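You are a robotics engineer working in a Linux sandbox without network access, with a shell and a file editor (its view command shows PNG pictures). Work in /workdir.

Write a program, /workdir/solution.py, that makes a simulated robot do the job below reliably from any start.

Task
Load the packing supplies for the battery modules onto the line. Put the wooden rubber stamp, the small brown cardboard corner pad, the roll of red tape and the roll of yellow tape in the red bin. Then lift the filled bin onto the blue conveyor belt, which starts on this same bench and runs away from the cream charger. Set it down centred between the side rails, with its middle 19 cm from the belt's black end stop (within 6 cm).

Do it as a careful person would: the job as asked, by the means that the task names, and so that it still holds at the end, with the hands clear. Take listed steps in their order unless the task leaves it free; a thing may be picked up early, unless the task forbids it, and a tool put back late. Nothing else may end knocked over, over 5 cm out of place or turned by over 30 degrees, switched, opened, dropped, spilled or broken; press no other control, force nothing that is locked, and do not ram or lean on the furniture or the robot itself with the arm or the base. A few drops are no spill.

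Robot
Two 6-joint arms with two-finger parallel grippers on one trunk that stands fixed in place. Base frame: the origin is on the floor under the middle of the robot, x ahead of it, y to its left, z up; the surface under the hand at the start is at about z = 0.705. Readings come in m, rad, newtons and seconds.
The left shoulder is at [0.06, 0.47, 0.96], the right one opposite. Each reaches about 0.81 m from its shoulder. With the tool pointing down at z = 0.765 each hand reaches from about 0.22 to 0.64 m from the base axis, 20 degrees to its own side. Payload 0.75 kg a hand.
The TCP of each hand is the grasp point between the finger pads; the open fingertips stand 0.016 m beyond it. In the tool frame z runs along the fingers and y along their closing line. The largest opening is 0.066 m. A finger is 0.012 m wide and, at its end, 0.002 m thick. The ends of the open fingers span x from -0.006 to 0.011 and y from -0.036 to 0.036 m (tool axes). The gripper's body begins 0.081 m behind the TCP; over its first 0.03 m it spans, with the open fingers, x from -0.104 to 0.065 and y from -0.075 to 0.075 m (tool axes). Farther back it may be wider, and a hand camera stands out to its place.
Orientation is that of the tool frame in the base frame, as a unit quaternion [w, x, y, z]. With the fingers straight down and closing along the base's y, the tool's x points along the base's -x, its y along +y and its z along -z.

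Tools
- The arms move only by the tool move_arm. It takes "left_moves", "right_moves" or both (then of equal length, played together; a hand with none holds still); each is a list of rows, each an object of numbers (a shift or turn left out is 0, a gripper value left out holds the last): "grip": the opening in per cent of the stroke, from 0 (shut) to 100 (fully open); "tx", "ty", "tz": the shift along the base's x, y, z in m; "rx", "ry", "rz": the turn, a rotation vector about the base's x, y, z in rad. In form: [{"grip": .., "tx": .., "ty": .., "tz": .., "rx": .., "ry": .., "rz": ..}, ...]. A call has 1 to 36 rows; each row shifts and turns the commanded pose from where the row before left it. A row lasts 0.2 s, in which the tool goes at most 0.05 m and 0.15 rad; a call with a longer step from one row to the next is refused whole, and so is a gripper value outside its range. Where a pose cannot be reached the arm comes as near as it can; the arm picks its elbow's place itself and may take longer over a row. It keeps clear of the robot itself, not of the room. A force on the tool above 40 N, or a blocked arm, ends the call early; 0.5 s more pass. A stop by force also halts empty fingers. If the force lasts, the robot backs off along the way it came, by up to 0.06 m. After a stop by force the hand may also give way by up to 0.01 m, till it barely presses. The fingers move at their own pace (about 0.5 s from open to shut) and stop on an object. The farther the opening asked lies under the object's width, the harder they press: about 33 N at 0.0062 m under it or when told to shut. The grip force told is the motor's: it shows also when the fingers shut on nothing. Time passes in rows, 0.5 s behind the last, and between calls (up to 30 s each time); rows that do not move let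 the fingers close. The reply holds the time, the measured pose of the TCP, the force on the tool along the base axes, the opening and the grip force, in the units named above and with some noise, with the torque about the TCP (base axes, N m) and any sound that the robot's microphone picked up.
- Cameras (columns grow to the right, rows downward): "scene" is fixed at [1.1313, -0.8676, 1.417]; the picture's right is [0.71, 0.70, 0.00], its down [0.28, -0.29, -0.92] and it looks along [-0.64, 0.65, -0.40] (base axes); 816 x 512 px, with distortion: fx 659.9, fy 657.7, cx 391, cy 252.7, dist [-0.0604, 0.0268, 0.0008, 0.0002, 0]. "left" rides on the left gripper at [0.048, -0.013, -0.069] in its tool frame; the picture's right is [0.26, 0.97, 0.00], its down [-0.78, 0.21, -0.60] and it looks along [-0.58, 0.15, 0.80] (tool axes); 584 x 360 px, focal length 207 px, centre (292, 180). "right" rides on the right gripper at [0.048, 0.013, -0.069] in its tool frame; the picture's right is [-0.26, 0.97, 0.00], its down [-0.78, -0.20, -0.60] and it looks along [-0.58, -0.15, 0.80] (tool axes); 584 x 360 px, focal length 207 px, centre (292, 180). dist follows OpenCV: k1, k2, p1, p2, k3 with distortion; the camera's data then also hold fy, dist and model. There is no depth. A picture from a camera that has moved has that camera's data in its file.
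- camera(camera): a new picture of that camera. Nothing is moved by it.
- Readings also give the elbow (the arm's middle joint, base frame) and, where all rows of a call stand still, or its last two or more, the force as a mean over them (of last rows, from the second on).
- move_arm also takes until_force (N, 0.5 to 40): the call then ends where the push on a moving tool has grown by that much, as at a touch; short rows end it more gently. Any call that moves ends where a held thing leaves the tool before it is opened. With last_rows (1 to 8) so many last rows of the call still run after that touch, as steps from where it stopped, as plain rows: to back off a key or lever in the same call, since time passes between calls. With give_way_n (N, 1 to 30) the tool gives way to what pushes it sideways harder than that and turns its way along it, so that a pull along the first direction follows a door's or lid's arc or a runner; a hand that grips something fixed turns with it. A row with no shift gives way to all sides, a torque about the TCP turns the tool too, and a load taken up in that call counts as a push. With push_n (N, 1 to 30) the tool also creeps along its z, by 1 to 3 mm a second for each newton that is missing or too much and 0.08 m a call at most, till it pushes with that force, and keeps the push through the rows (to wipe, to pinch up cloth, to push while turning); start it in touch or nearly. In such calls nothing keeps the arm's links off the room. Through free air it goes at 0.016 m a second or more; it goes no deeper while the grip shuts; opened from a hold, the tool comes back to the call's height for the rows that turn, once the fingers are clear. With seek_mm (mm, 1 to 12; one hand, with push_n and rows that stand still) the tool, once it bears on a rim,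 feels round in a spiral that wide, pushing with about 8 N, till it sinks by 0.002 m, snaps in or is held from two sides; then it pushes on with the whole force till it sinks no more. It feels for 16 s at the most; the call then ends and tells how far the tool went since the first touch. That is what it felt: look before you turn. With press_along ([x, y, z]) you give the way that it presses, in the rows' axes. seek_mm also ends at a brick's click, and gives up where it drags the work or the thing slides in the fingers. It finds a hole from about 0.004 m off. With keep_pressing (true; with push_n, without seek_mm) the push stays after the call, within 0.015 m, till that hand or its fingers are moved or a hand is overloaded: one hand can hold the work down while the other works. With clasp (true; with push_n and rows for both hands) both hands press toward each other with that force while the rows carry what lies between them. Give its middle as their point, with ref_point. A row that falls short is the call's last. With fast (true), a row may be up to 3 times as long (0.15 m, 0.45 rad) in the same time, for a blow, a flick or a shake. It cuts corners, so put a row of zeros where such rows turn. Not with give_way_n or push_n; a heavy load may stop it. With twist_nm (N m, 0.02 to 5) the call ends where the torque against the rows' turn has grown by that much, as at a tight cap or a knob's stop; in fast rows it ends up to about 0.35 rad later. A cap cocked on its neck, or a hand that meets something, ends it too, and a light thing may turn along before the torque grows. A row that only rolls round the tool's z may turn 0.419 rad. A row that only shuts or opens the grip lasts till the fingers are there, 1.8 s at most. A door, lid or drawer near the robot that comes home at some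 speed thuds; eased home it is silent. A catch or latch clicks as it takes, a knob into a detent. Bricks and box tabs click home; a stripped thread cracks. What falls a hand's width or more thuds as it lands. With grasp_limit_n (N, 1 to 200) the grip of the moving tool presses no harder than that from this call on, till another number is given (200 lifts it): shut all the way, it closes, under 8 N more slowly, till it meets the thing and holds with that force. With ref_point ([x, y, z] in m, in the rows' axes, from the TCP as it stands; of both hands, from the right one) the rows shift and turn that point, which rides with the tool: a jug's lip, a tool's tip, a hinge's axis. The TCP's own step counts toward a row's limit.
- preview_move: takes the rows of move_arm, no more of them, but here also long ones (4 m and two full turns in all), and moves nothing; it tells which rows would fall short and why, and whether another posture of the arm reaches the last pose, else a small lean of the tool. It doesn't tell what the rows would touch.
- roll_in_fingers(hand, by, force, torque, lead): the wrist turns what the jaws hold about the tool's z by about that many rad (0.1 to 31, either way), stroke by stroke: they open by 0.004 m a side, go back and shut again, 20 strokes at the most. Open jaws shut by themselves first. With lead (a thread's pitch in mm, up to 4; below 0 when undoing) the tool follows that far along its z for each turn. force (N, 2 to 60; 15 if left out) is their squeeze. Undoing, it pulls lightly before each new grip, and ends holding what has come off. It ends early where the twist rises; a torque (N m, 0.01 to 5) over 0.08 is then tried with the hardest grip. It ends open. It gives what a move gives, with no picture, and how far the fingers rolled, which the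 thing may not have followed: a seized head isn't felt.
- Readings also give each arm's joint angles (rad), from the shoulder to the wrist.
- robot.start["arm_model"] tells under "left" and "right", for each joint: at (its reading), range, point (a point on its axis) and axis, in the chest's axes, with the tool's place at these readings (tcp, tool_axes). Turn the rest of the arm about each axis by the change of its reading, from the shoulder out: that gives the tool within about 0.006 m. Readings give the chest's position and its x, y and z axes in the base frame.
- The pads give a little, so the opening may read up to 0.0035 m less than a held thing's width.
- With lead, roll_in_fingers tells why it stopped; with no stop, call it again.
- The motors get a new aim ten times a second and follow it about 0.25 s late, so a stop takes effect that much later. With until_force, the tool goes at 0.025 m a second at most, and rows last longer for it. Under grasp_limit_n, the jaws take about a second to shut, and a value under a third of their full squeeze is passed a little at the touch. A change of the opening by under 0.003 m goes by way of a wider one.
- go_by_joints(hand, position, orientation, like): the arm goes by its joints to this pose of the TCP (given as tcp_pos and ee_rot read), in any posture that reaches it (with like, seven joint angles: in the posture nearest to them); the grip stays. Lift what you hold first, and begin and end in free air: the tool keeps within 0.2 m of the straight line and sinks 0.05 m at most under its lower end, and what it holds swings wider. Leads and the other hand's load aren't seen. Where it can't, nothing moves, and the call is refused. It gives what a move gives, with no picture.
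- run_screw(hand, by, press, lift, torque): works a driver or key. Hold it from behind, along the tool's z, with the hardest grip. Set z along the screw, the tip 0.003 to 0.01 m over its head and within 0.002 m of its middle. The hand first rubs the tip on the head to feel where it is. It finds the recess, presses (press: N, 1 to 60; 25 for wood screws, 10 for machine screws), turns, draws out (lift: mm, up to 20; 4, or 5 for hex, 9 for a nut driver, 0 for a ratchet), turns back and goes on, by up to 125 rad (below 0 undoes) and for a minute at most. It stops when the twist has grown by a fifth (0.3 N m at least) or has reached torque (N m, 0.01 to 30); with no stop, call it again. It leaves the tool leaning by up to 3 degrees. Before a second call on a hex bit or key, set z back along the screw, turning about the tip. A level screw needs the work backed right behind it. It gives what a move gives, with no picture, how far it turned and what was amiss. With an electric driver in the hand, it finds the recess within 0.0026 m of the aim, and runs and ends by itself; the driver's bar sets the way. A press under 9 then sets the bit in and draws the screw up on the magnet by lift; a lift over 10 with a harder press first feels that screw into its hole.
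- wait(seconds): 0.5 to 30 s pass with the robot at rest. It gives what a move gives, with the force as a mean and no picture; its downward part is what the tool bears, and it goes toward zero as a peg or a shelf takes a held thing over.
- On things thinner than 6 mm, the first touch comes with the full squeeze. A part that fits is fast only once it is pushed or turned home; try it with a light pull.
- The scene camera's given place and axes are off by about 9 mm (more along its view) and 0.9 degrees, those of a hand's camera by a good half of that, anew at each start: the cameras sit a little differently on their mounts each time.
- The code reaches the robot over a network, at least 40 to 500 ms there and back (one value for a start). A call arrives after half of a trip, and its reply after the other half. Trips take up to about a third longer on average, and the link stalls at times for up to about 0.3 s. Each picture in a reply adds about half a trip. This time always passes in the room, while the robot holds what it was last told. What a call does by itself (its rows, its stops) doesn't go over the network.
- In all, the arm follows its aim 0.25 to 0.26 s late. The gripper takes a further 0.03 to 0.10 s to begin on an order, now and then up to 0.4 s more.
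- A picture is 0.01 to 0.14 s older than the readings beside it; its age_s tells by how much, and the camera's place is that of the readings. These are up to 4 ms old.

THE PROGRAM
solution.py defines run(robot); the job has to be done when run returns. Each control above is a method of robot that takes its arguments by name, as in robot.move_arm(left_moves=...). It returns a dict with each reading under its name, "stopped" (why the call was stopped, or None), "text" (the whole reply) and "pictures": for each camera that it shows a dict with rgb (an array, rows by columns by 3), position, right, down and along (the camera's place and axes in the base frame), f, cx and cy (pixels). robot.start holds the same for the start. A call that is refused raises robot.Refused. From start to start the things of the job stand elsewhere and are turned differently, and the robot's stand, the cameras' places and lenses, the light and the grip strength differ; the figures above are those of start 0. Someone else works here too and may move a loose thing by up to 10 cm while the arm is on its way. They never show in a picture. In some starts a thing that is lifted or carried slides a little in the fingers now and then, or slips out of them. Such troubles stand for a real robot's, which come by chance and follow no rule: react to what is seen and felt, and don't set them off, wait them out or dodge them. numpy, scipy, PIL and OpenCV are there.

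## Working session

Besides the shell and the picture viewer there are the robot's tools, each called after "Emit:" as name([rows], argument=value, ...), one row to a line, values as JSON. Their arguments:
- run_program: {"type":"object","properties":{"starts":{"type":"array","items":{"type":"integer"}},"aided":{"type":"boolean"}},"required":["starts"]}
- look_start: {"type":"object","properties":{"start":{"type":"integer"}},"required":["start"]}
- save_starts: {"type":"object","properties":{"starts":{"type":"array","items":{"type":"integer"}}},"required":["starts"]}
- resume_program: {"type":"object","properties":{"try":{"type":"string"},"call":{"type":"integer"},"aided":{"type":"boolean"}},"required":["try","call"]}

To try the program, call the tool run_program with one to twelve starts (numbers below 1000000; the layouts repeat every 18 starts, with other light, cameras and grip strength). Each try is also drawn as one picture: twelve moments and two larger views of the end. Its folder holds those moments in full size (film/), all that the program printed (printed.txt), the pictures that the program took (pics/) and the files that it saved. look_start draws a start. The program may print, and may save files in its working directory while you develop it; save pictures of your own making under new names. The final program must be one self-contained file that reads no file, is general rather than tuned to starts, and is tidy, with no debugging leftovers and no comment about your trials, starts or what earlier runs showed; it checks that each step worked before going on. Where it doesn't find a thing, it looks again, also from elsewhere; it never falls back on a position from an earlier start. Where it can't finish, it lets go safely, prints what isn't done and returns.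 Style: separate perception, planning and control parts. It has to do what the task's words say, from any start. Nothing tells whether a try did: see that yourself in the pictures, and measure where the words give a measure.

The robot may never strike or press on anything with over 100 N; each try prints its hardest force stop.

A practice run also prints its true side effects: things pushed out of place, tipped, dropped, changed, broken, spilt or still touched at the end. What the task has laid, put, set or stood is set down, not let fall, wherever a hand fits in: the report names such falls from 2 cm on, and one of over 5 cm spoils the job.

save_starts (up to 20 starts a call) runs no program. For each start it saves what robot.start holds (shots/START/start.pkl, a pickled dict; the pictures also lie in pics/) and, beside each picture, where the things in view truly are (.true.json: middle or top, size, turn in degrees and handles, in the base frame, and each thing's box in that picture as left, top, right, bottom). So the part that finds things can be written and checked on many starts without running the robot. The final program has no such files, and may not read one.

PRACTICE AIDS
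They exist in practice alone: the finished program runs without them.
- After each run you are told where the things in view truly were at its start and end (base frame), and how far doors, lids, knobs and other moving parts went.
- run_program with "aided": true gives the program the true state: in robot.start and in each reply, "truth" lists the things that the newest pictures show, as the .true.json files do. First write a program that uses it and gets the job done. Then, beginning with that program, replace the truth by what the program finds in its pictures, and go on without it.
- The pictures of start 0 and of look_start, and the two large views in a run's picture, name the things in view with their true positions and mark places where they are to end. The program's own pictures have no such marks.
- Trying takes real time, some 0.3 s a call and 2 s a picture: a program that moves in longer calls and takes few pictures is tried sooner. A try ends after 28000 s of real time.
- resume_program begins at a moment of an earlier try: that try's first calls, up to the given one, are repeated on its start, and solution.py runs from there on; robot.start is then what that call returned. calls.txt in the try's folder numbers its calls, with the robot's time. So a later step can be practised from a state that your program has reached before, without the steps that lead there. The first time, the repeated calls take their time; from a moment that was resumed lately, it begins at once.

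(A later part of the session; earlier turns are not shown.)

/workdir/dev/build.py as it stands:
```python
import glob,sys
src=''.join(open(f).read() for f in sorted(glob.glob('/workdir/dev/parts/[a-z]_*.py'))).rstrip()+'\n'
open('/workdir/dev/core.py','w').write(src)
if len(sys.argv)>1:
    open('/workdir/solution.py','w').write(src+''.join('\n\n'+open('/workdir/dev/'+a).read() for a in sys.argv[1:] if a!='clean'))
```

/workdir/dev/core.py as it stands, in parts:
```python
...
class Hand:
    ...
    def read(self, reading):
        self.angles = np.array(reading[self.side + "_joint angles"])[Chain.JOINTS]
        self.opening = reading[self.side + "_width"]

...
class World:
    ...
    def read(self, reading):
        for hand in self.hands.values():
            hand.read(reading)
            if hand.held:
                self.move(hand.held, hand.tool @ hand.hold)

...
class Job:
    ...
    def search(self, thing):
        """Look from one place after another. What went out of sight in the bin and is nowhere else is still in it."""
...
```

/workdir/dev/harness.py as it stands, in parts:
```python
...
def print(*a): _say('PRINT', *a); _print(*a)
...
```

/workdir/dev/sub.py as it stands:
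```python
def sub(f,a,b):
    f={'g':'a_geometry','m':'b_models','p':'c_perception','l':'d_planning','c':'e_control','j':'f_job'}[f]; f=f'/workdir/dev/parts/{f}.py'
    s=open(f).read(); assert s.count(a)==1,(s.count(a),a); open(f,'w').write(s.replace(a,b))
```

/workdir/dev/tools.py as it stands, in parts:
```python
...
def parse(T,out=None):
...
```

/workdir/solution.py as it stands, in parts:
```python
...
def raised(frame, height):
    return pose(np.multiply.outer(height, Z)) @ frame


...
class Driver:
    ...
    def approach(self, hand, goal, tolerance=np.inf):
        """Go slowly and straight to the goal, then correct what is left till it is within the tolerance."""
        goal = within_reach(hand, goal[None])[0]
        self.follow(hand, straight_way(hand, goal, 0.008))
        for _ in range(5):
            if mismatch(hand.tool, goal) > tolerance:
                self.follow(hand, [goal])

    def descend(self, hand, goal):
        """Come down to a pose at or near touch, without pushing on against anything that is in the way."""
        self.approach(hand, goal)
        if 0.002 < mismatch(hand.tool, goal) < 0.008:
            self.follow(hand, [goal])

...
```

View /workdir/dev/z.png

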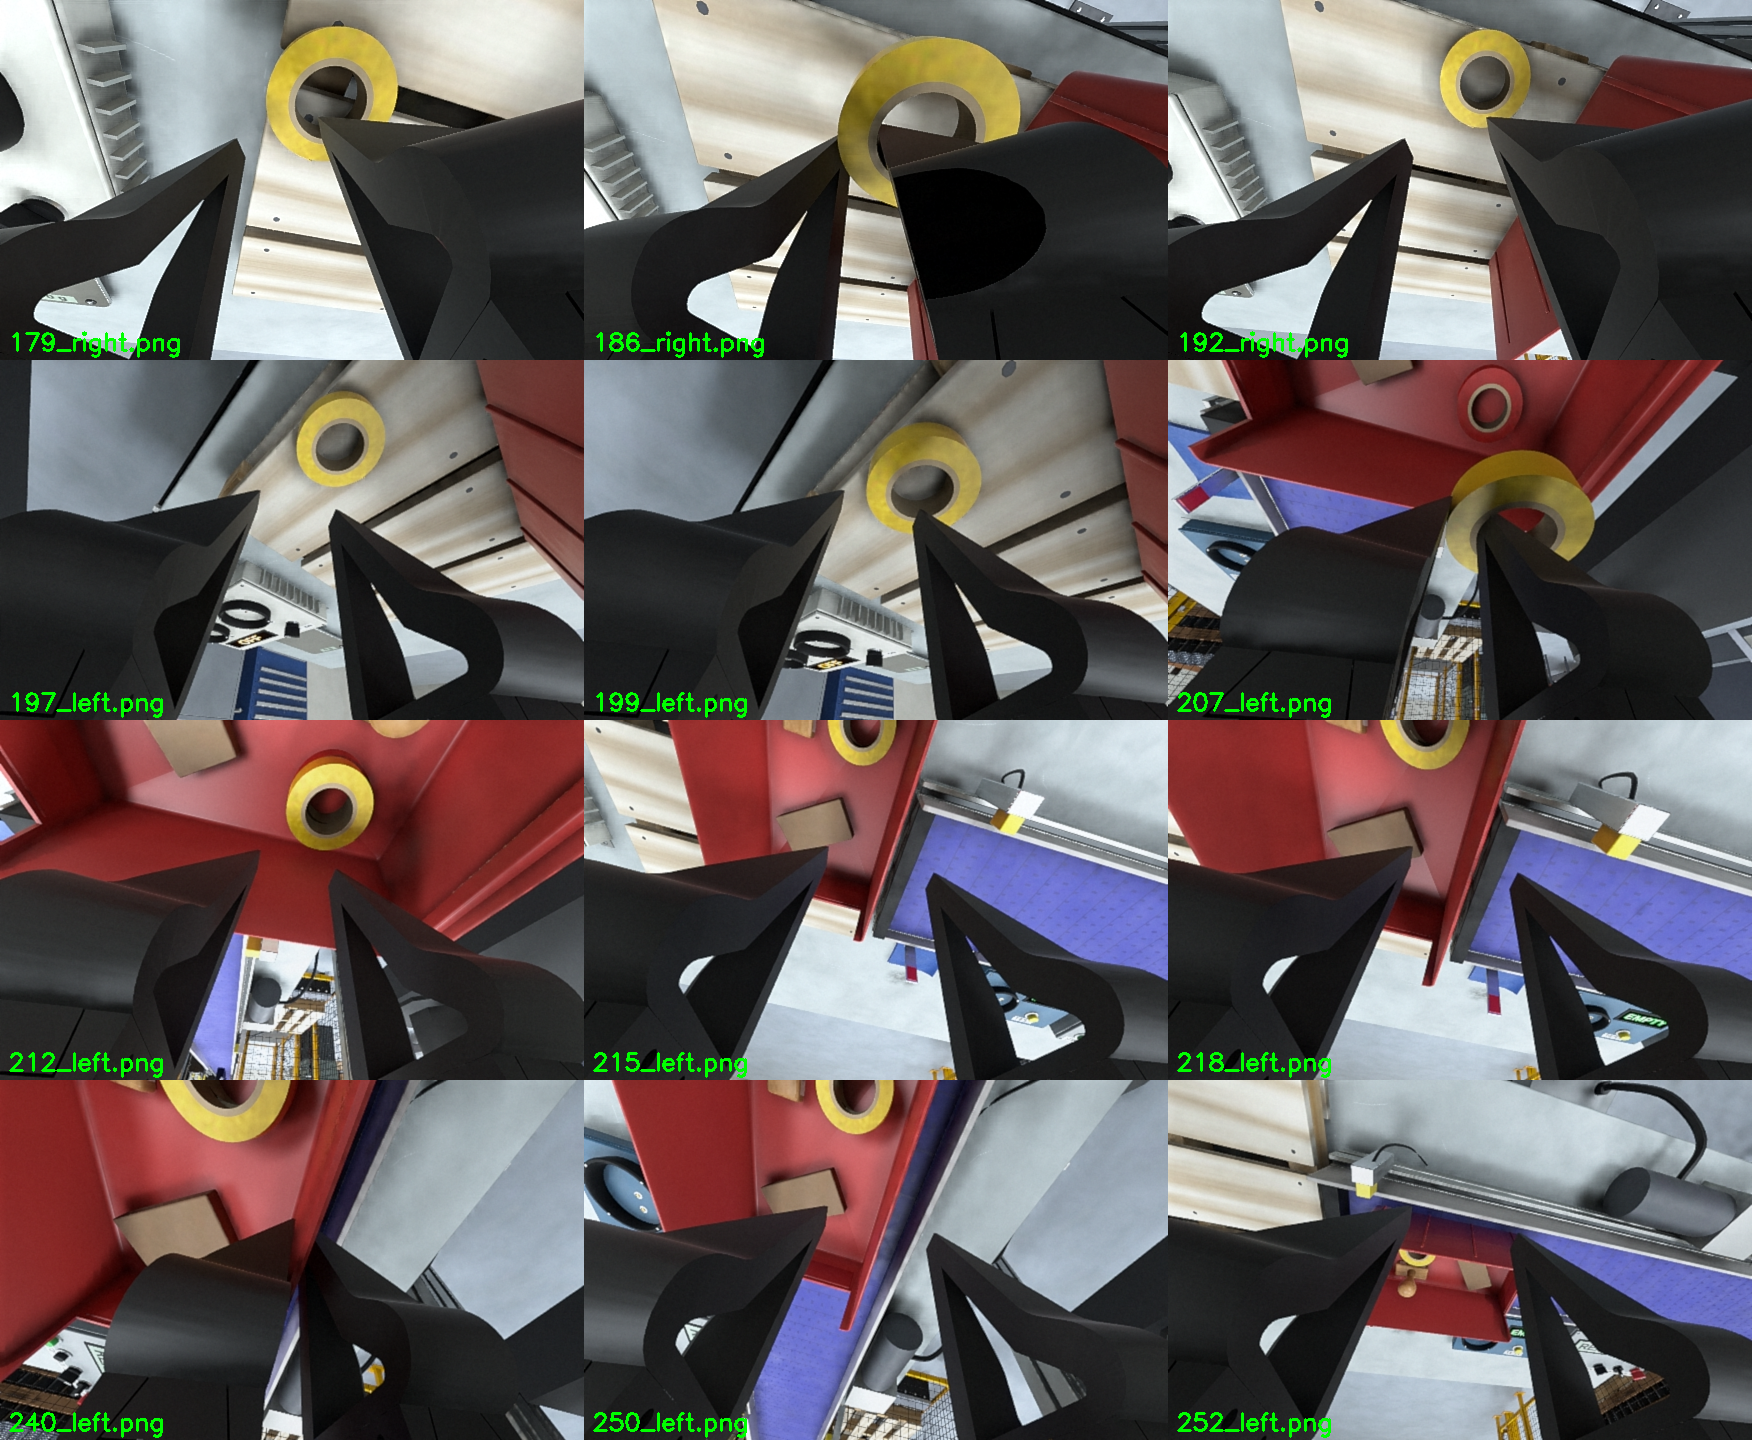

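```bash
cd /workdir/dev; sed -n 170,200p ../runs/022_start84/trace.txt | cut -c1-900; grep -n "def " parts/e_* parts/f_*
```

```text
  place red tape left cost 1.2 gap 13 (0.386,0.193,0.776)
   [153] approach left (0.409,0.194,0.812,91.2,0.203,-10.1) err (-0.0,-0.7,1.2) (-0.0,-0.4,0.0) F (-8,8,2)
   [154] approach left (0.409,0.194,0.795,91.2,0.203,-10.1) err (-0.4,0.4,-0.6) (-0.1,0.1,0.1) F (1,-2,8)
   [154] descend left (0.409,0.194,0.795,91.2,0.203,-10.1) err (-0.4,0.4,-0.6) (-0.1,0.1,0.1) F (1,-2,8)
   [155] grip left 0.036 -> 0.0355 0 N
   [157] look left red tape: bin con red
  pick yellow tape right cost 8.6 gap 15 (15,-20,21)
  pick yellow tape right cost 8.6 gap 15 (15,-20,21)
   [158] travel left (0.38,0.44,1.03,0,0,0) err (-3.2,-1.7,3.4) (-0.5,0.8,0.2) F (15,-2,3)
   [159] travel right (0.495,-0.142,0.882,33.1,-0.0382,-0.00395) err (2.3,0.7,1.0) (-0.4,0.1,0.2) F (5,2,6)
   [160] grip right 0.036 -> 0.0355 0 N
   [161] look right yellow tape: pal yel
  pick yellow tape right cost 8.1 gap 15 (15,-20,21)
   [162] approach right (0.494,-0.142,0.827,33,-0.0342,-0.013) err (-2.8,0.3,-1.0) (0.1,0.2,-0.4) F (3,4,6)
   [163] look right yellow tape: pal yel
   [168] approach right (0.494,-0.142,0.815,32.4,-0.0337,-0.023) err (0.2,0.1,-0.5) (-0.2,0.2,-0.1) F (-18,-15,0)
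   [169] approach right (0.494,-0.142,0.793,32.4,-0.0337,-0.023) err (0.4,0.3,0.2) (-0.2,0.2,0.2) F (3,3,5)
   [169] descend right (0.494,-0.142,0.793,32.4,-0.0337,-0.023) err (0.4,0.3,0.2) (-0.2,0.2,0.2) F (3,3,5)
   [170] grip right 0.000 -> 0.0137 24 N
  place yellow tape right cost 8.5 gap 15 (0.370,-0.055,0.771)
   [172] travel right (0.391,-0.0688,0.842,46.5,-0.0543,0.113) err (-0.1,-2.9,0.2) (-0.0,-0.2,0.3) F (14,17,-5)
   [173] look scene red bin: bin pal con cha sta red
   [174] look right : bin pal
  place yellow tape right cost 8.1 gap 15 (0.370,-0.055,0.771)
   [176] approach right (0.39,-0.0687,0.807,46.4,-0.0659,0.102) err (1.3,2.1,0.5) (0.2,-0.2,0.0) F (-11,-15,2)
   [177] approach right (0.39,-0.0687,0.79,46.4,-0.0659,0.102) err (-0.3,0.8,6.7) (0.2,-0.1,0.3) F (6,7,16)
   [178] descend right (0.39,-0.0687,0.79,46.4,-0.0659,0.102) err (0.4,1.6,6.7) (0.5,-0.3,-0.2) F (-7,-6,18)
   [179] STOP time: 439.6 | left_tcp_pos: [0.3791, 0.4268, 1.0381] | left_ee_rot: [0.009, 0.015, 1.0, -0.018] | left_ft_force: [0.3, 1.1, 0.3] | left_mean force: [4.31, -0.51, -0.43] | left_moment: [-0.07, 0.12, 0.01] | left_width: 0.0355 | left_gripper_force: 0.0 | left_joint angles: [0.113, -0.133, 0.0, 1.796, 0.033, 1.459, 0.08] | left_elbow: [0.0789, 0.4682, 1.2649] | right_tcp_pos: [0.3915, -0.0783, 0.7866] | right_ee_rot: [-0.009, -0.397, 0.918, -0.023] | right_ft_force: [-4.3, -5.2, -0.6] | right_mean force: [-5.9, -4.81, 15.6] | right_moment: [0.36, -0.29, -0.02] | right_width: 0.0355 | right_gripper_force: 0.0 | right_joint angles: [0.88, 0.796, 0.0, 1.264, -0.035, 1.119, 0.08] | right_elbow: [0.
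PRINT Setback: the right arm was stopped in row 1 (right hand): the force on the tool passed its limit at 40 N (the readings are from after the stop); the commanded pose is now the measured one.
   [180] grip right 0.036 -> 0.0392 0 N
   [182] look scene yellow tape: bin pal con cha sta red yel
parts/e_control.py:15:    def __init__(self, robot, world):
parts/e_control.py:20:    def picture(self, name):
parts/e_control.py:23:    def look(self, hand, focus=None):
parts/e_control.py:26:    def overlook(self, focus=None):
parts/e_control.py:29:    def measure_carried_bin(self, hand):
parts/e_control.py:32:    def measure_stray_bin(self, hand):
parts/e_control.py:35:    def play(self, hand, rows, **options):
parts/e_control.py:46:    def grip(self, hand, opening):
parts/e_control.py:49:    def follow(self, hand, way, **options):
parts/e_control.py:65:    def _aim(self, hand, angles, tool):
parts/e_control.py:72:    def travel(self, hand, goal):
parts/e_control.py:78:    def approach(self, hand, goal, tolerance=np.inf):
parts/e_control.py:86:    def descend(self, hand, goal):
parts/e_control.py:92:    def drag(self, hand, shift):
parts/e_control.py:97:    def rise(self, hand, height):
parts/f_job.py:24:    def __init__(self, robot):
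parts/f_job.py:30:    def do(self):
parts/f_job.py:46:    def step(self):
parts/f_job.py:67:    def recover(self):
parts/f_job.py:80:    def give_up(self, reason):
parts/f_job.py:98:    def survey(self):
parts/f_job.py:113:    def search(self, thing):
parts/f_job.py:131:    def inspect(self, hand, thing):
parts/f_job.py:137:    def confirm(self):
parts/f_job.py:147:    def clear_way_for(self, hand):
parts/f_job.py:153:    def fetch(self):
parts/f_job.py:167:    def drawn_out(self, thing, grip, gap=0.0):
parts/f_job.py:171:    def reach(self, thing, choose, opening):
parts/f_job.py:199:    def take(self, thing, choose):
parts/f_job.py:219:    def take_bin(self):
parts/f_job.py:227:    def slide(self, item, choose):
parts/f_job.py:236:    def check_hold(self, hand):
parts/f_job.py:242:    def put_down(self, hand):
parts/f_job.py:265:    def carry_bin(self, hand):
parts/f_job.py:287:    def put_back(self, hand):
parts/f_job.py:291:    def set_down(self, hand, rest):
parts/f_job.py:303:    def release(self, hand):
parts/f_job.py:309:def run(robot):
```

```bash
cd /workdir/dev; cat parts/e_control.py parts/f_job.py
```

```text
# ======================================================================================
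# Control
# ======================================================================================

class Setback(Exception):
    """A step did not work. The job goes on from what is seen and felt then."""


class Driver:
    """Brings the grippers to true poses against the joints' friction, and feeds readings and pictures to the world."""
    ROW_KEYS = "rx", "ry", "rz", "tx", "ty", "tz"
    SLIDING_PUSH = 3.0

    def __init__(self, robot, world):
        self.robot, self.world, self.reading = robot, world, robot.start
        self.senses = {hand: np.ones(6) for hand in world.hands.values()}
        self.halted = set()

    def picture(self, name):
        return self.robot.camera(camera=name)["pictures"][name]

    def look(self, hand, focus=None):
        self.world.digest(self.picture(hand.side), hand, focus)

    def overlook(self, focus=None):
        self.world.digest(self.picture("scene"), self.world.scene, focus)

    def measure_carried_bin(self, hand):
        self.world.digest_carried_bin(self.picture("scene"), hand)

    def measure_stray_bin(self, hand):
        self.world.digest_stray_bin([(self.picture("scene"), self.world.scene), (self.picture(hand.side), hand)])

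    def play(self, hand, rows, **options):
        for i in range(0, len(rows), 36):
            try:
                self.reading = self.robot.move_arm(**{hand.side + "_moves": rows[i:i + 36]}, **options)
            except self.robot.Refused as refusal:
                raise Setback(f"a move was refused ({refusal})") from refusal
            self.world.read(self.reading)
            if self.reading["stopped"]:
                self.halted.add(hand)
                raise Setback(f"the {hand.side} arm was {self.reading['stopped']}")

    def grip(self, hand, opening):
        self.play(hand, [{"grip": min(100.0, 100 * opening / FULL_OPENING)}])

    def follow(self, hand, way, **options):
        """Run through the true tool poses, leading each joint by its lag. After a stop the command has no lead."""
        senses, rows = self.senses[hand], []
        angles = farthest = hand.angles + hand.error
        aim = hand.chain.forward(hand.angles)[0] if hand in self.halted else self._aim(hand, angles, hand.tool)
        self.halted.discard(hand)
        for goal in way:
            angles = hand.chain.inverse(goal, angles)
            senses[(angles - farthest) * senses < -0.0008] *= -1
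            farthest = np.where((angles - farthest) * senses > 0, angles, farthest)
            last, aim = aim, self._aim(hand, angles, goal)
            twist = twist_between(last, aim)
            count = 1 + int(max(norm(twist[:3]) / 0.14, norm(twist[3:]) / 0.04))
            rows += [dict(zip(self.ROW_KEYS, (twist / count).tolist()))] * count
        self.play(hand, rows, **options)

    def _aim(self, hand, angles, tool):
        """The command under which the joints, coming the way they last went, rest at these true angles."""
        lever = norm((origin(tool) - hand.chain.shoulder)[:2])
        sag = np.array([0, 0.04 * lever, 0.009, 0, 0, 0])
        friction = 0.9 * np.array([0.003, 0.04 * lever, 0.009, 0.003, 0.005, 0.005])
        return hand.chain.forward(angles - hand.error - sag + friction * self.senses[hand])[0]

    def travel(self, hand, goal):
        way = way_over(self.world, hand, goal)
        self.follow(hand, way)
        if mismatch(hand.tool, way[-1]) > 0.04:
            raise Setback(f"the {hand.side} hand did not get where it was sent")

    def approach(self, hand, goal, tolerance=np.inf):
        """Go slowly and straight to the goal, then correct what is left till it is within the tolerance."""
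        goal = within_reach(hand, goal[None])[0]
        self.follow(hand, straight_way(hand, goal, 0.008))
        for _ in range(5):
            if mismatch(hand.tool, goal) > tolerance:
                self.follow(hand, [goal])

    def descend(self, hand, goal):
        """Come down to a pose at or near touch, without pushing on against anything that is in the way."""
        self.approach(hand, goal)
        if 0.002 < mismatch(hand.tool, goal) < 0.008:
            self.follow(hand, [goal])

    def drag(self, hand, shift):
        """Bear down lightly on what lies under the fingertips, and take it along."""
        way = straight_way(hand, pose(shift) @ hand.tool, 0.008)
        self.follow(hand, [hand.tool] * 4 + list(way), push_n=self.SLIDING_PUSH, press_along=[0, 0, -1])

    def rise(self, hand, height):
        self.follow(hand, straight_way(hand, raised(hand.tool, height), 0.01))


# ======================================================================================
# The job
# ======================================================================================

# Tool settings from which each hand's camera overlooks its side of the bench.
LOOKOUTS = {"left": [(0.36, 0.16, 1.05, -20 * DEG, 0, 0), (0.5, 0.38, 1.03, -90 * DEG, 0, 0),
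                     (0.38, 0.44, 1.03, 0, 0, 0)],
            "right": [(0.33, -0.2, 1.03, 0, 0, 0), (0.42, -0.2, 1.0, 90 * DEG, 0, 0),
                      (0.42, -0.36, 0.98, 90 * DEG, 0, 0), (0.34, -0.42, 0.98, 0, 0, 0)]}
# Tool settings at which an idle hand is out of the way.
PARKED = {"left": (0.38, 0.44, 1.03, 0, 0, 0), "right": (0.23, -0.51, 1.0, -60 * DEG, 0, 0)}
MOST_STEPS, MOST_SETBACKS = 90, 20
HIGH_LOOK, LOW_LOOK = 0.09, 0.035


class Unfinished(Exception):
    """The job cannot be finished."""


class Job:
    """Takes one step at a time, each chosen from the present state of the world."""

    def __init__(self, robot):
        self.start = robot.start
        self.world = World(robot.start)
        self.driver = Driver(robot, self.world)
        self.surveyed = False

    def do(self):
        setbacks, troubled = 0, False
        for _ in range(MOST_STEPS):
            try:
                if troubled:
                    self.recover()
                troubled = False
                if self.step():
                    return
            except Setback as setback:
                print(f"Setback: {setback}.")
                setbacks, troubled = setbacks + 1, True
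                if setbacks > MOST_SETBACKS:
                    raise Unfinished("too many steps did not work") from setback
        raise Unfinished("it took too many steps")

    def step(self):
        """Do the next thing that is to be done; tell whether the whole job is."""
        world = self.world
        busy = [hand for hand in world.hands.values() if hand.held]
        lost = [thing for thing in world.things if thing.missing]
        if not self.surveyed:
            self.survey()
        elif busy and busy[0].held is world.bin:
            self.carry_bin(busy[0])
        elif busy:
            self.put_down(busy[0])
        elif lost:
            self.search(lost[0])
        elif not bin_is_at_goal(world):
            self.take_bin()
        elif not world.bin_is_full:
            self.fetch()
        else:
            return self.confirm()
        return False

    def recover(self):
        """After a setback, write off what has left a hand and lift the empty hands clear."""
        for hand in self.world.hands.values():
            if hand.held and not hand.feels_load:
                fallen = self.world.riding_on(hand.held)
                for thing in fallen:
                    thing.missing = True
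                self.release(hand)
                if self.world.bin in fallen:
                    self.driver.measure_stray_bin(hand)
            elif not hand.held and origin(hand.tool)[2] < 0.9:
                self.driver.rise(hand, 0.05)

    def give_up(self, reason):
        """Set down what is held, take the hands away and tell what is left to do."""
        world = self.world
        for _ in range(3):
            with suppress(Setback):
                self.recover()
                for hand in world.hands.values():
                    if hand.held:
                        self.put_back(hand)
                self.clear_way_for(None)
                break
        undone = [f"the {item.name} is not in the bin"
                  for item in world.supplies if item.missing or not world.is_in_bin(item)]
        undone.append("the filled bin is not in its place on the conveyor")
        print(f"Not finished ({reason}): {', '.join(undone)}.")

    # ---- Looking

    def survey(self):
        world, driver = self.world, self.driver
        shots = []
        for side, hand in world.hands.items():
            pictures = [self.start["pictures"][side]]
            shots.append((self.start, pictures[0], hand))
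            for lookout in LOOKOUTS[side]:
                driver.travel(hand, tool_pose(lookout))
                pictures.append(driver.picture(side))
                shots.append((driver.reading, pictures[-1], hand))
            hand.calibrate(pictures)
        self.clear_way_for(None)
        world.digest_survey(shots, (driver.reading, driver.picture("scene"), world.scene))
        self.surveyed = True

    def search(self, thing):
        """Look from one place after another. What went out of sight in the bin and is nowhere else is still in it."""
        world, driver = self.world, self.driver
        driver.overlook(thing)
        for hand, tool in viewpoints(world, thing):
            self.clear_way_for(hand)
            driver.travel(hand, tool)
            driver.grip(hand, FULL_OPENING)
            driver.look(hand, thing)
            if thing is world.bin and thing.frame is not None:
                driver.measure_stray_bin(hand)
            if not thing.missing:
                return
        if not world.is_in_bin(thing):
            raise Unfinished(f"the {thing.name} was not found")
        print(f"The {thing.name} cannot be made out in the bin, but it is nowhere else.")
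        thing.missing = False

    def inspect(self, hand, thing):
        self.driver.look(hand, thing)
        if not thing.seen:
            thing.refute()
            raise Setback(f"the {thing.name} is not where it was")

    def confirm(self):
        """With the hands clear, look whether the job holds."""
        world, driver = self.world, self.driver
        self.clear_way_for(None)
        driver.look(world.hands["left"], world.bin)
        driver.overlook(world.bin)
        return world.bin_is_full and bin_is_at_goal(world) and not any(thing.missing for thing in world.things)

    # ---- Taking

    def clear_way_for(self, hand):
        for other in self.world.hands.values():
            parked = tool_pose(PARKED[other.side])
            if other is not hand and mismatch(other.tool, parked) > 0.04:
                self.driver.travel(other, parked)

    def fetch(self):
        """Go for the first supply that can be had. The pad is slid into the open if the fingers do not fit round it."""
        waiting = [item for item in self.world.supplies if not self.world.is_in_bin(item)]
        for item in waiting:
            transfer = Transfer(self.world, item)
            cost = transfer.pick().cost
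            if item.shape is PAD and transfer.slide().cost < (np.inf if item.wedged else cost):
                return self.slide(item, transfer.slide)
            if np.isfinite(cost):
                return self.take(item, transfer.pick)
        for item in waiting:
            item.missing = True
        raise Setback("no hand can get at what is left, as it seems to lie")

    def drawn_out(self, thing, grip, gap=0.0):
        """The grip, moved along the thing's upright till the fingers are the gap out of it."""
        return thing.frame @ raised(grip, gap + BIN_GRIP_DEPTH * (thing is self.world.bin))

    def reach(self, thing, choose, opening):
        """Bring a hand close over the thing as choose() advises, which is asked anew after each look from above."""
        driver, shape, looked = self.driver, thing.shape, None
        for _ in range(5):
            plan = choose()
            if not np.isfinite(plan.cost):
                thing.missing = True
                raise Setback(f"no hand can get at the {thing.name}, as it seems to lie")
            hand = plan.hand
            above = over_grip(hand, self.drawn_out(thing, plan.grip), HIGH_LOOK)
            if hand is looked and mismatch(hand.tool, above) < 0.025:
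                break
            self.clear_way_for(hand)
            driver.travel(hand, above)
            driver.grip(hand, opening)
            self.inspect(hand, thing)
            looked = hand
            if thing.shape is not shape:
                raise Setback(f"the {thing.name} lies in another way")
        else:
            raise Setback(f"the {thing.name} does not stay in one place")
        driver.approach(hand, raised(self.drawn_out(thing, plan.grip), LOW_LOOK), 0.004)
        planned = thing.frame
        self.inspect(hand, thing)
        if mismatch(planned, thing.frame) > 0.015:
            raise Setback(f"the {thing.name} has moved")
        return plan

    def take(self, thing, choose):
        driver = self.driver
        hand, grip, *_ = plan = self.reach(thing, choose, thing.shape.handle.opening)
        thing.wedged = True
        poised = self.drawn_out(thing, grip, 0.022)
        driver.approach(hand, poised, 0.0015)
        if mismatch(hand.tool, poised) > 0.006:
            raise Setback(f"the hand did not get into line with the {thing.name}")
        driver.descend(hand, thing.frame @ grip)
        if mismatch(hand.tool, thing.frame @ grip) > 0.009:
            raise Setback(f"the hand did not get down to the {thing.name}")
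        thing.wedged = False
        driver.grip(hand, 0)
        self.world.take(hand, thing)
        self.check_hold(hand)
        thing.refuted.clear()
        driver.rise(hand, 0.02)
        self.check_hold(hand)
        return plan

    def take_bin(self):
        """Take the bin up for carrying; if it stands too far off for that, only bring it nearer."""
        hand, _, _, shift = self.take(self.world.bin, lambda: plan_bin_grip(self.world))
        if shift is not None:
            self.driver.approach(hand, pose(shift) @ hand.tool)
            self.set_down(hand, pose(shift) @ hand.taken_from)
            self.driver.overlook(self.world.bin)

    def slide(self, item, choose):
        hand, press, _, shift = self.reach(item, choose, 0.0)
        self.driver.approach(hand, raised(item.frame @ press, 0.005), 0.003)
        item.wedged = False
        self.driver.drag(hand, shift)
        self.world.move(item, pose(shift) @ item.frame)
        self.driver.rise(hand, HIGH_LOOK)
        self.inspect(hand, item)

    def check_hold(self, hand):
        if not hand.feels_load:
            raise Setback(f"the {hand.held.name} is not in the hand")

    # ---- Setting down

    def put_down(self, hand):
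        world, driver, item = self.world, self.driver, hand.held
        transfer = Transfer(world, item)
        for attempt in range(5):
            rest, cost = transfer.place(hand)
            if not np.isfinite(cost):
                self.put_back(hand)
                raise Setback(f"there is no place to put the {item.name}")
            in_bin = footprint_distance(np.vstack(world.bin.pieces()), origin(rest)) < 0
            height = BIN_HEIGHT + TRAVEL_GAP if in_bin else 0.05
            above = within_reach(hand, raised(rest @ inv(hand.hold), height)[None])[0]
            if attempt and mismatch(hand.tool, above) < 0.02 and not world.bin.missing:
                break
            driver.travel(hand, above)
            self.check_hold(hand)
            driver.overlook(world.bin)
            driver.look(hand)
        else:
            self.put_back(hand)
            raise Setback(f"the place for the {item.name} does not stay put")
        self.set_down(hand, rest)
        self.inspect(hand, item)

    def carry_bin(self, hand):
        """Carry the bin low and level, measuring again and again how it hangs in the hand."""
        world, driver = self.world, self.driver
        driver.measure_carried_bin(hand)
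        _, way, cost = plan_carry(world, hand, inv(hand.hold)[None], 0)
        if not np.isfinite(cost) or abs(origin(inv(hand.hold))[1]) > 0.05:
            self.put_back(hand)
            raise Setback("the bin cannot be carried as it is held")
        aloft = way[:np.flatnonzero(norm(origin(way - way[-1])[:, :2], axis=1) < 1e-6)[0] + 1]
        if slope(world.bin.frame) > 8 * DEG:
            driver.approach(hand, way[0] @ inv(hand.hold))
        for stretch in np.array_split(aloft, 1 + len(aloft) // 12):
            driver.follow(hand, stretch @ inv(hand.hold))
            self.check_hold(hand)
            driver.measure_carried_bin(hand)
        driver.look(hand)
        driver.approach(hand, raised(way[-1], 0.02) @ inv(hand.hold), 0.004)
        driver.measure_carried_bin(hand)
        self.set_down(hand, min(bin_goals(world), key=lambda goal: mismatch(goal, way[-1])))
        driver.overlook(world.bin)
        driver.look(hand, world.bin)

    def put_back(self, hand):
        self.driver.travel(hand, raised(hand.taken_from, 0.03) @ inv(hand.hold))
        self.set_down(hand, hand.taken_from)

    def set_down(self, hand, rest):
        """Lower the held thing till it stands, and let go. A stop just short of the place means that it stands."""
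        goal = rest @ inv(hand.hold)
        try:
            self.driver.approach(hand, raised(goal, 0.015), 0.003)
            self.driver.descend(hand, raised(goal, -0.002))
        except Setback:
            if mismatch(hand.tool, goal) > 0.02:
                raise
        self.check_hold(hand)
        self.release(hand)

    def release(self, hand):
        self.driver.grip(hand, hand.held.shape.handle.opening)
        self.world.let_go(hand)
        self.driver.rise(hand, HIGH_LOOK)


def run(robot):
    job = Job(robot)
    try:
        job.do()
    except (Unfinished, np.linalg.LinAlgError) as reason:
        job.give_up(reason)
```

```bash
cd /workdir; sed -n 168,184p runs/022_start84/calls.txt | cut -c1-700; ls runs/022_start84/pics | sed -n '/^1[678]/p' | grep png; grep -n "STOP" runs/022_start84/trace.txt | cut -c700-1500
```

```text
168 423.4 s move_arm
169 424.7 s move_arm
170 425.9 s move_arm
171 427.2 s move_arm
172 431.5 s move_arm
173 431.7 s camera
174 433.1 s camera
175 435.4 s move_arm
176 436.3 s move_arm
177 437.7 s move_arm
178 438.6 s move_arm
179 439.6 s move_arm
180 441.0 s move_arm
181 443.6 s move_arm
182 443.8 s camera
183 446.9 s move_arm
184 448.0 s move_arm
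163_left.png
165_left.png
176_scene.png
177_left.png
183_left.png
188_right.png
 | right_elbow: [0.
```

```bash
cd /workdir; python - <<'E'
import glob,re
import numpy as np
rows=[];n=0
for f in sorted(glob.glob('runs/02[02]_*/trace.txt')):
    L=open(f).read().split('\n')
    for i,l in enumerate(L):
        if ' descend ' in l and i+1<len(L):
            nxt=L[i+1]
            m=re.search(r'grip \w+ ([\d.]+) ->',nxt)
            rel=('STOP' in nxt) or (m and float(m.group(1))>0)
            if not rel: continue
            n+=1
            p=L[i-1]
            a=re.search(r'\[(\d+)\]',p); b=re.search(r'\[(\d+)\]',l)
            if a and b and a.group(1)!=b.group(1):
                e=lambda s:(re.search(r'err \(([^)]*)\)',s).group(1), re.search(r'F \(([^)]*)\)',s).group(1))
                try: rows.append((f.split('/')[1],e(p),e(l), re.search(r'\(([^)]*)\)',l).group(1)[:24], nxt[9:36]))
                except Exception as x: pass
print(n,len(rows))
for r in rows[:70]: print(*r)
E
```

```text
227 132
020_start105 ('1.0,1.0,1.7', '3,-2,5') ('1.4,0.5,2.3', '-21,11,4') 0.475,0.107,0.835,-121,- rip left 0.056 -> 0.0564 0 
020_start105 ('0.9,-0.3,2.0', '-20,-17,3') ('1.4,0.3,2.0', '15,12,11') 0.495,-0.0146,0.794,105, grip right 0.063 -> 0.0630 
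020_start105 ('-1.2,1.1,2.2', '6,6,8') ('0.8,2.3,3.2', '-16,-15,5') 0.48,-0.0296,0.79,44.4,0 grip right 0.036 -> 0.0358 
020_start105 ('2.6,-0.8,6.6', '5,-4,9') ('1.0,-0.8,6.0', '-13,6,9') 0.576,0.119,0.811,-62.7, grip left 0.036 -> 0.0360 0
020_start105 ('2.0,0.9,3.7', '-12,-13,7') ('1.9,2.0,2.8', '7,9,12') 0.479,-0.0321,0.788,45,0 grip right 0.036 -> 0.0360 
020_start105 ('1.4,-1.1,6.6', '4,-4,10') ('2.0,-0.8,6.4', '-18,11,8') 0.577,0.119,0.829,-62.7, grip left 0.036 -> 0.0360 0
020_start105 ('0.5,-0.0,2.8', '4,-1,2') ('0.1,0.7,-0.1', '5,-0,2') 0.542,0.464,0.849,90,-8. grip left 0.050 -> 0.0496 0
020_start53 ('-0.3,-0.2,2.7', '4,-2,5') ('0.5,-1.0,2.4', '5,-2,10') 0.498,0.23,0.851,-0.664, rip left 0.050 -> 0.0502 0 
020_start53 ('0.0,1.8,6.7', '5,4,11') ('0.1,2.1,6.2', '-15,-18,9') 0.398,-0.0203,0.829,104, rip right 0.056 -> 0.0556 0
020_start53 ('0.3,-0.5,4.2', '3,-3,12') ('2.8,-1.3,4.4', '-14,10,9') 0.409,0.138,0.832,15,0.1 rip left 0.056 -> 0.0565 0 
020_start53 ('1.6,0.1,4.3', '2,3,8') ('2.3,0.4,3.4', '5,3,12') 0.397,-0.00749,0.795,89. grip right 0.063 -> 0.0634 
020_start53 ('-0.6,-1.3,2.0', '4,-1,6') ('0.3,-0.6,1.6', '8,-7,11') 0.552,0.148,0.798,-60.3, grip left 0.063 -> 0.0630 1
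020_start53 ('1.3,0.9,1.7', '5,6,8') ('0.1,1.4,1.7', '12,14,11') 0.401,-0.0466,0.789,0.02 grip right 0.036 -> 0.0357 
020_start53 ('1.2,1.1,3.8', '0,0,7') ('1.1,1.4,3.5', '-0,1,10') 0.413,-0.062,0.79,44.4,0 grip right 0.036 -> 0.0361 
020_start54 ('-1.8,0.1,1.9', '2,2,8') ('-0.2,1.3,2.1', '-11,-12,8') 0.318,-0.0387,0.794,90.6 rip right 0.063 -> 0.0629 0
020_start54 ('1.8,2.0,7.5', '2,5,12') ('2.3,2.6,6.9', '1,4,17') 0.293,-0.046,0.788,120,- grip right 0.036 -> 0.0355 
020_start54 ('-0.3,0.8,3.2', '-0,1,13') ('0.9,-2.2,3.1', '-9,12,13') 0.362,0.189,0.795,90,-0. grip left 0.036 -> 0.0355 0
020_start55 ('0.2,-0.8,2.8', '3,-3,8') ('0.6,-0.4,2.7', '6,-5,11') 0.405,0.0419,0.834,-120, rip left 0.056 -> 0.0564 0 
020_start55 ('1.0,-2.8,6.9', '3,0,12') ('1.4,-2.3,6.5', '1,-2,16') 0.486,0.236,0.846,0.806, rip left 0.050 -> 0.0494 0 
020_start55 ('1.2,1.4,2.1', '-13,-13,8') ('0.5,1.7,2.2', '4,3,8') 0.405,-0.0409,0.794,106, grip right 0.063 -> 0.0624 
020_start55 ('0.5,0.7,2.5', '3,3,9') ('0.6,1.1,1.9', '11,14,13') 0.405,-0.0447,0.791,-14. grip right 0.036 -> 0.0355 
020_start55 ('0.3,-0.9,2.6', '0,1,8') ('0.5,-1.6,2.5', '6,-6,12') 0.465,0.177,0.797,74.5,7 grip left 0.036 -> 0.0362 0
020_start55 ('0.5,-0.4,2.8', '-1,1,8') ('0.3,-0.3,2.8', '-6,-8,7') 0.429,-0.0752,0.79,45.9, grip right 0.036 -> 0.0355 
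020_start55 ('0.7,-2.1,6.4', '-18,11,8') ('1.8,-2.1,6.2', '-7,2,13') 0.496,0.103,0.796,-120,7 grip left 0.036 -> 0.0358 0
020_start56 ('0.7,-0.9,2.4', '4,-2,5') ('-0.3,-0.7,1.3', '-4,3,4') 0.444,0.231,0.854,1.24,- rip left 0.050 -> 0.0501 0 
020_start56 ('-0.7,-1.1,4.6', '-5,4,11') ('-0.5,-1.7,4.1', '-3,2,15') 0.379,0.11,0.83,-120,0.0 rip left 0.056 -> 0.0566 0 
020_start56 ('1.1,-0.2,3.7', '2,2,10') ('1.0,1.1,3.7', '3,2,14') 0.369,-0.0363,0.789,45.6 grip right 0.036 -> 0.0361 
020_start56 ('-0.1,-0.0,2.9', '4,-3,8') ('-0.1,-0.2,2.0', '-0,1,12') 0.457,0.115,0.797,-119,7 grip left 0.036 -> 0.0353 0
020_start57 ('1.2,-1.0,3.6', '-11,8,8') ('1.9,-1.9,3.3', '10,-4,14') 0.364,0.109,0.834,-119,- rip left 0.056 -> 0.0562 0 
020_start57 ('-0.8,0.1,5.3', '0,-0,13') ('1.4,1.7,5.4', '-13,-18,15') 0.348,-0.02,0.793,135,-8 rip right 0.063 -> 0.0637 1
020_start57 ('0.3,0.8,3.6', '-2,1,10') ('1.0,0.9,3.6', '-9,-11,12') 0.387,-0.0376,0.79,30.4, grip right 0.036 -> 0.0362 
020_start57 ('-0.6,0.9,3.8', '-10,-14,8') ('0.8,2.7,4.3', '-14,-15,8') 0.39,-0.0742,0.786,45.7, grip right 0.036 -> 0.0354 
020_start57 ('0.8,0.1,4.1', '6,-4,9') ('0.8,-0.4,3.9', '-18,12,9') 0.456,0.115,0.792,-120,0 grip left 0.036 -> 0.0363 0
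020_start58 ('-0.8,0.2,2.5', '4,-0,11') ('0.1,-0.3,2.5', '-16,10,4') 0.431,0.245,0.849,1.49,- rip left 0.050 -> 0.0497 0 
020_start58 ('1.1,-0.8,1.7', '3,4,9') ('1.4,-0.5,1.6', '4,0,11') 0.351,-0.0432,0.794,107, rip right 0.063 -> 0.0631 0
020_start58 ('0.9,1.5,2.3', '3,3,10') ('0.7,0.9,1.5', '10,14,12') 0.37,-0.0473,0.789,46.7, grip right 0.036 -> 0.0357 
020_start58 ('-0.5,1.1,1.9', '5,-4,10') ('0.9,-0.7,2.1', '-9,9,8') 0.413,0.193,0.793,91.1,- grip left 0.036 -> 0.0360 0
020_start58 ('0.5,0.3,2.3', '6,6,10') ('0.1,0.7,1.8', '-13,-18,6') 0.373,-0.046,0.79,46.9,- grip right 0.036 -> 0.0357 
020_start59 ('1.5,0.1,4.7', '0,0,10') ('2.0,-0.5,4.8', '4,0,13') 0.473,0.236,0.852,-2.43, rip left 0.050 -> 0.0502 0 
020_start59 ('0.0,2.2,3.6', '-1,-2,8') ('-0.0,1.8,2.4', '-4,-2,8') 0.398,-0.0351,0.79,105,0 grip right 0.063 -> 0.0630 
020_start59 ('0.5,-0.3,2.9', '-1,-2,9') ('0.7,1.2,2.1', '9,11,14') 0.378,-0.035,0.787,135,- grip right 0.036 -> 0.0356 
020_start59 ('2.0,2.2,5.9', '1,0,11') ('1.9,2.9,5.4', '4,4,16') 0.374,-0.0465,0.786,59.8 grip right 0.036 -> 0.0364 
020_start59 ('-0.2,-0.4,3.6', '4,-1,8') ('1.1,-2.4,4.0', '-22,14,8') 0.49,0.117,0.792,-120,0. grip left 0.036 -> 0.0358 0
020_start59 ('0.8,-0.1,2.2', '2,2,4') ('-0.0,-0.0,-1.0', '4,-2,5') 0.396,0.466,0.845,90.3,- grip left 0.050 -> 0.0506 0
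020_start60 ('0.5,-1.1,3.0', '2,0,7') ('0.5,-1.5,1.4', '11,-5,12') 0.401,0.113,0.836,-122,- rip left 0.056 -> 0.0559 0 
020_start60 ('0.4,1.5,6.3', '-2,-4,12') ('0.8,1.6,5.8', '2,0,18') 0.356,-0.0203,0.793,105, grip right 0.063 -> 0.0631 
020_start60 ('0.3,-1.5,4.0', '6,-2,7') ('0.4,-1.2,2.9', '-21,14,7') 0.528,0.135,0.795,-61.3, grip left 0.063 -> 0.0627 0
020_start60 ('0.5,0.7,2.0', '3,5,6') ('0.9,1.3,1.5', '9,16,12') 0.375,-0.0378,0.79,31.2, grip right 0.036 -> 0.0357 
020_start60 ('-1.5,-0.5,1.6', '6,-4,9') ('1.4,-1.5,2.2', '-16,10,8') 0.42,0.177,0.796,88.8,8. grip left 0.036 -> 0.0361 0
020_start60 ('-1.1,0.4,2.0', '-1,0,11') ('-0.0,1.0,1.8', '-15,-19,6') 0.377,-0.0386,0.788,30.3 grip right 0.036 -> 0.0357 
020_start60 ('1.1,-1.8,5.0', '5,-3,12') ('1.6,-1.4,4.9', '-18,12,12') 0.451,0.13,0.795,-136,-0 grip left 0.036 -> 0.0357 0
020_start65 ('0.0,-0.7,2.2', '4,-2,6') ('1.0,-1.4,2.4', '4,-3,8') 0.469,0.233,0.853,-2.4,- rip left 0.050 -> 0.0498 0 
020_start65 ('2.6,-0.8,0.6', '11,14,12') ('1.4,0.6,1.4', '16,17,-3') 0.409,-0.0373,0.829,60.4 rip right 0.056 -> 0.0560 0
020_start65 ('0.2,-0.2,2.7', '4,-2,8') ('1.5,-1.8,3.4', '-11,11,7') 0.415,0.0932,0.834,-91.6 rip left 0.056 -> 0.0559 0 
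020_start65 ('-1.7,0.6,2.2', '-2,-5,8') ('0.2,0.5,2.1', '-5,-5,11') 0.397,-0.0123,0.792,105, grip right 0.063 -> 0.0629 
020_start65 ('0.2,-1.7,4.3', '-4,2,10') ('0.8,-2.1,4.6', '-11,5,11') 0.55,0.128,0.8,-60.3,7.0 grip left 0.063 -> 0.0634 0
020_start65 ('0.2,0.9,2.4', '2,1,10') ('-0.2,0.5,2.1', '-15,-18,5') 0.422,-0.061,0.786,30.5, grip right 0.036 -> 0.0357 
020_start65 ('1.2,-0.4,2.6', '3,-2,8') ('1.9,-1.0,3.4', '-19,13,6') 0.469,0.119,0.796,-120,- grip left 0.036 -> 0.0363 0
020_start83 ('0.4,1.3,1.5', '3,-2,2') ('0.0,-0.1,-0.2', '-14,10,0') 0.496,0.232,0.858,-0.493 rip left 0.050 -> 0.0500 0 
020_start83 ('0.4,0.3,2.4', '9,9,11') ('0.2,0.5,2.3', '8,8,13') 0.412,-0.06,0.826,60.5,- rip right 0.056 -> 0.0559 0
020_start83 ('0.4,-0.6,3.9', '2,0,8') ('1.7,-1.9,3.7', '-14,9,8') 0.415,0.105,0.834,-106,0 rip left 0.056 -> 0.0564 0 
020_start83 ('0.6,0.6,3.6', '2,3,5') ('0.3,0.9,1.2', '6,5,8') 0.406,-0.0265,0.794,105, grip right 0.063 -> 0.0631 
020_start83 ('2.4,-1.5,3.3', '-17,12,6') ('4.1,-0.7,2.2', '18,-12,8') 0.558,0.128,0.799,-60.7, grip left 0.063 -> 0.0629 0
020_start83 ('3.0,-2.0,4.4', '-0,1,5') ('0.2,0.5,2.0', '6,-5,6') 0.466,0.177,0.795,88.5,- grip left 0.036 -> 0.0358 0
020_start83 ('-0.6,-1.0,1.8', '-2,-4,8') ('0.7,1.3,2.1', '-16,-20,5') 0.427,-0.0383,0.787,44.9 grip right 0.036 -> 0.0356 
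020_start83 ('1.3,-1.0,5.3', '-15,12,8') ('1.7,-1.6,4.3', '12,-8,13') 0.478,0.118,0.794,-121,0 grip left 0.036 -> 0.0361 0
020_start87 ('1.0,0.7,3.2', '6,5,8') ('1.7,0.5,3.3', '-15,-13,3') 0.506,-0.0633,0.829,45.1 rip right 0.056 -> 0.0558 0
020_start87 ('1.5,-0.1,1.4', '15,-5,10') ('1.5,-0.7,1.2', '20,-8,9') 0.476,0.104,0.832,-120,0 rip left 0.056 -> 0.0558 0 
020_start87 ('2.7,1.2,3.6', '-15,-18,5') ('-0.5,1.3,3.1', '17,18,-3') 0.496,-0.0673,0.79,150,- grip right 0.063 -> 0.0637 
020_start87 ('0.1,-1.2,5.8', '6,-11,7') ('0.6,-3.6,5.1', '-16,23,8') 0.493,-0.0655,0.787,-210 grip left 0.063 -> 0.0630 0
```

```bash
cd /workdir/dev; export OMP_NUM_THREADS=1; python - <<'E'
from sub import sub
sub('j','self.driver.descend(hand, raised(goal, -0.002))','self.driver.approach(hand, raised(goal, -0.002))')
E
python build.py clean; cp /workdir/solution.py clean_023.py; diff clean_021.py clean_023.py; python -c "import ast;ast.parse(open('/workdir/solution.py').read())"
```

```text
1860c1860
<             self.driver.descend(hand, raised(goal, -0.002))
---
>             self.driver.approach(hand, raised(goal, -0.002))
```

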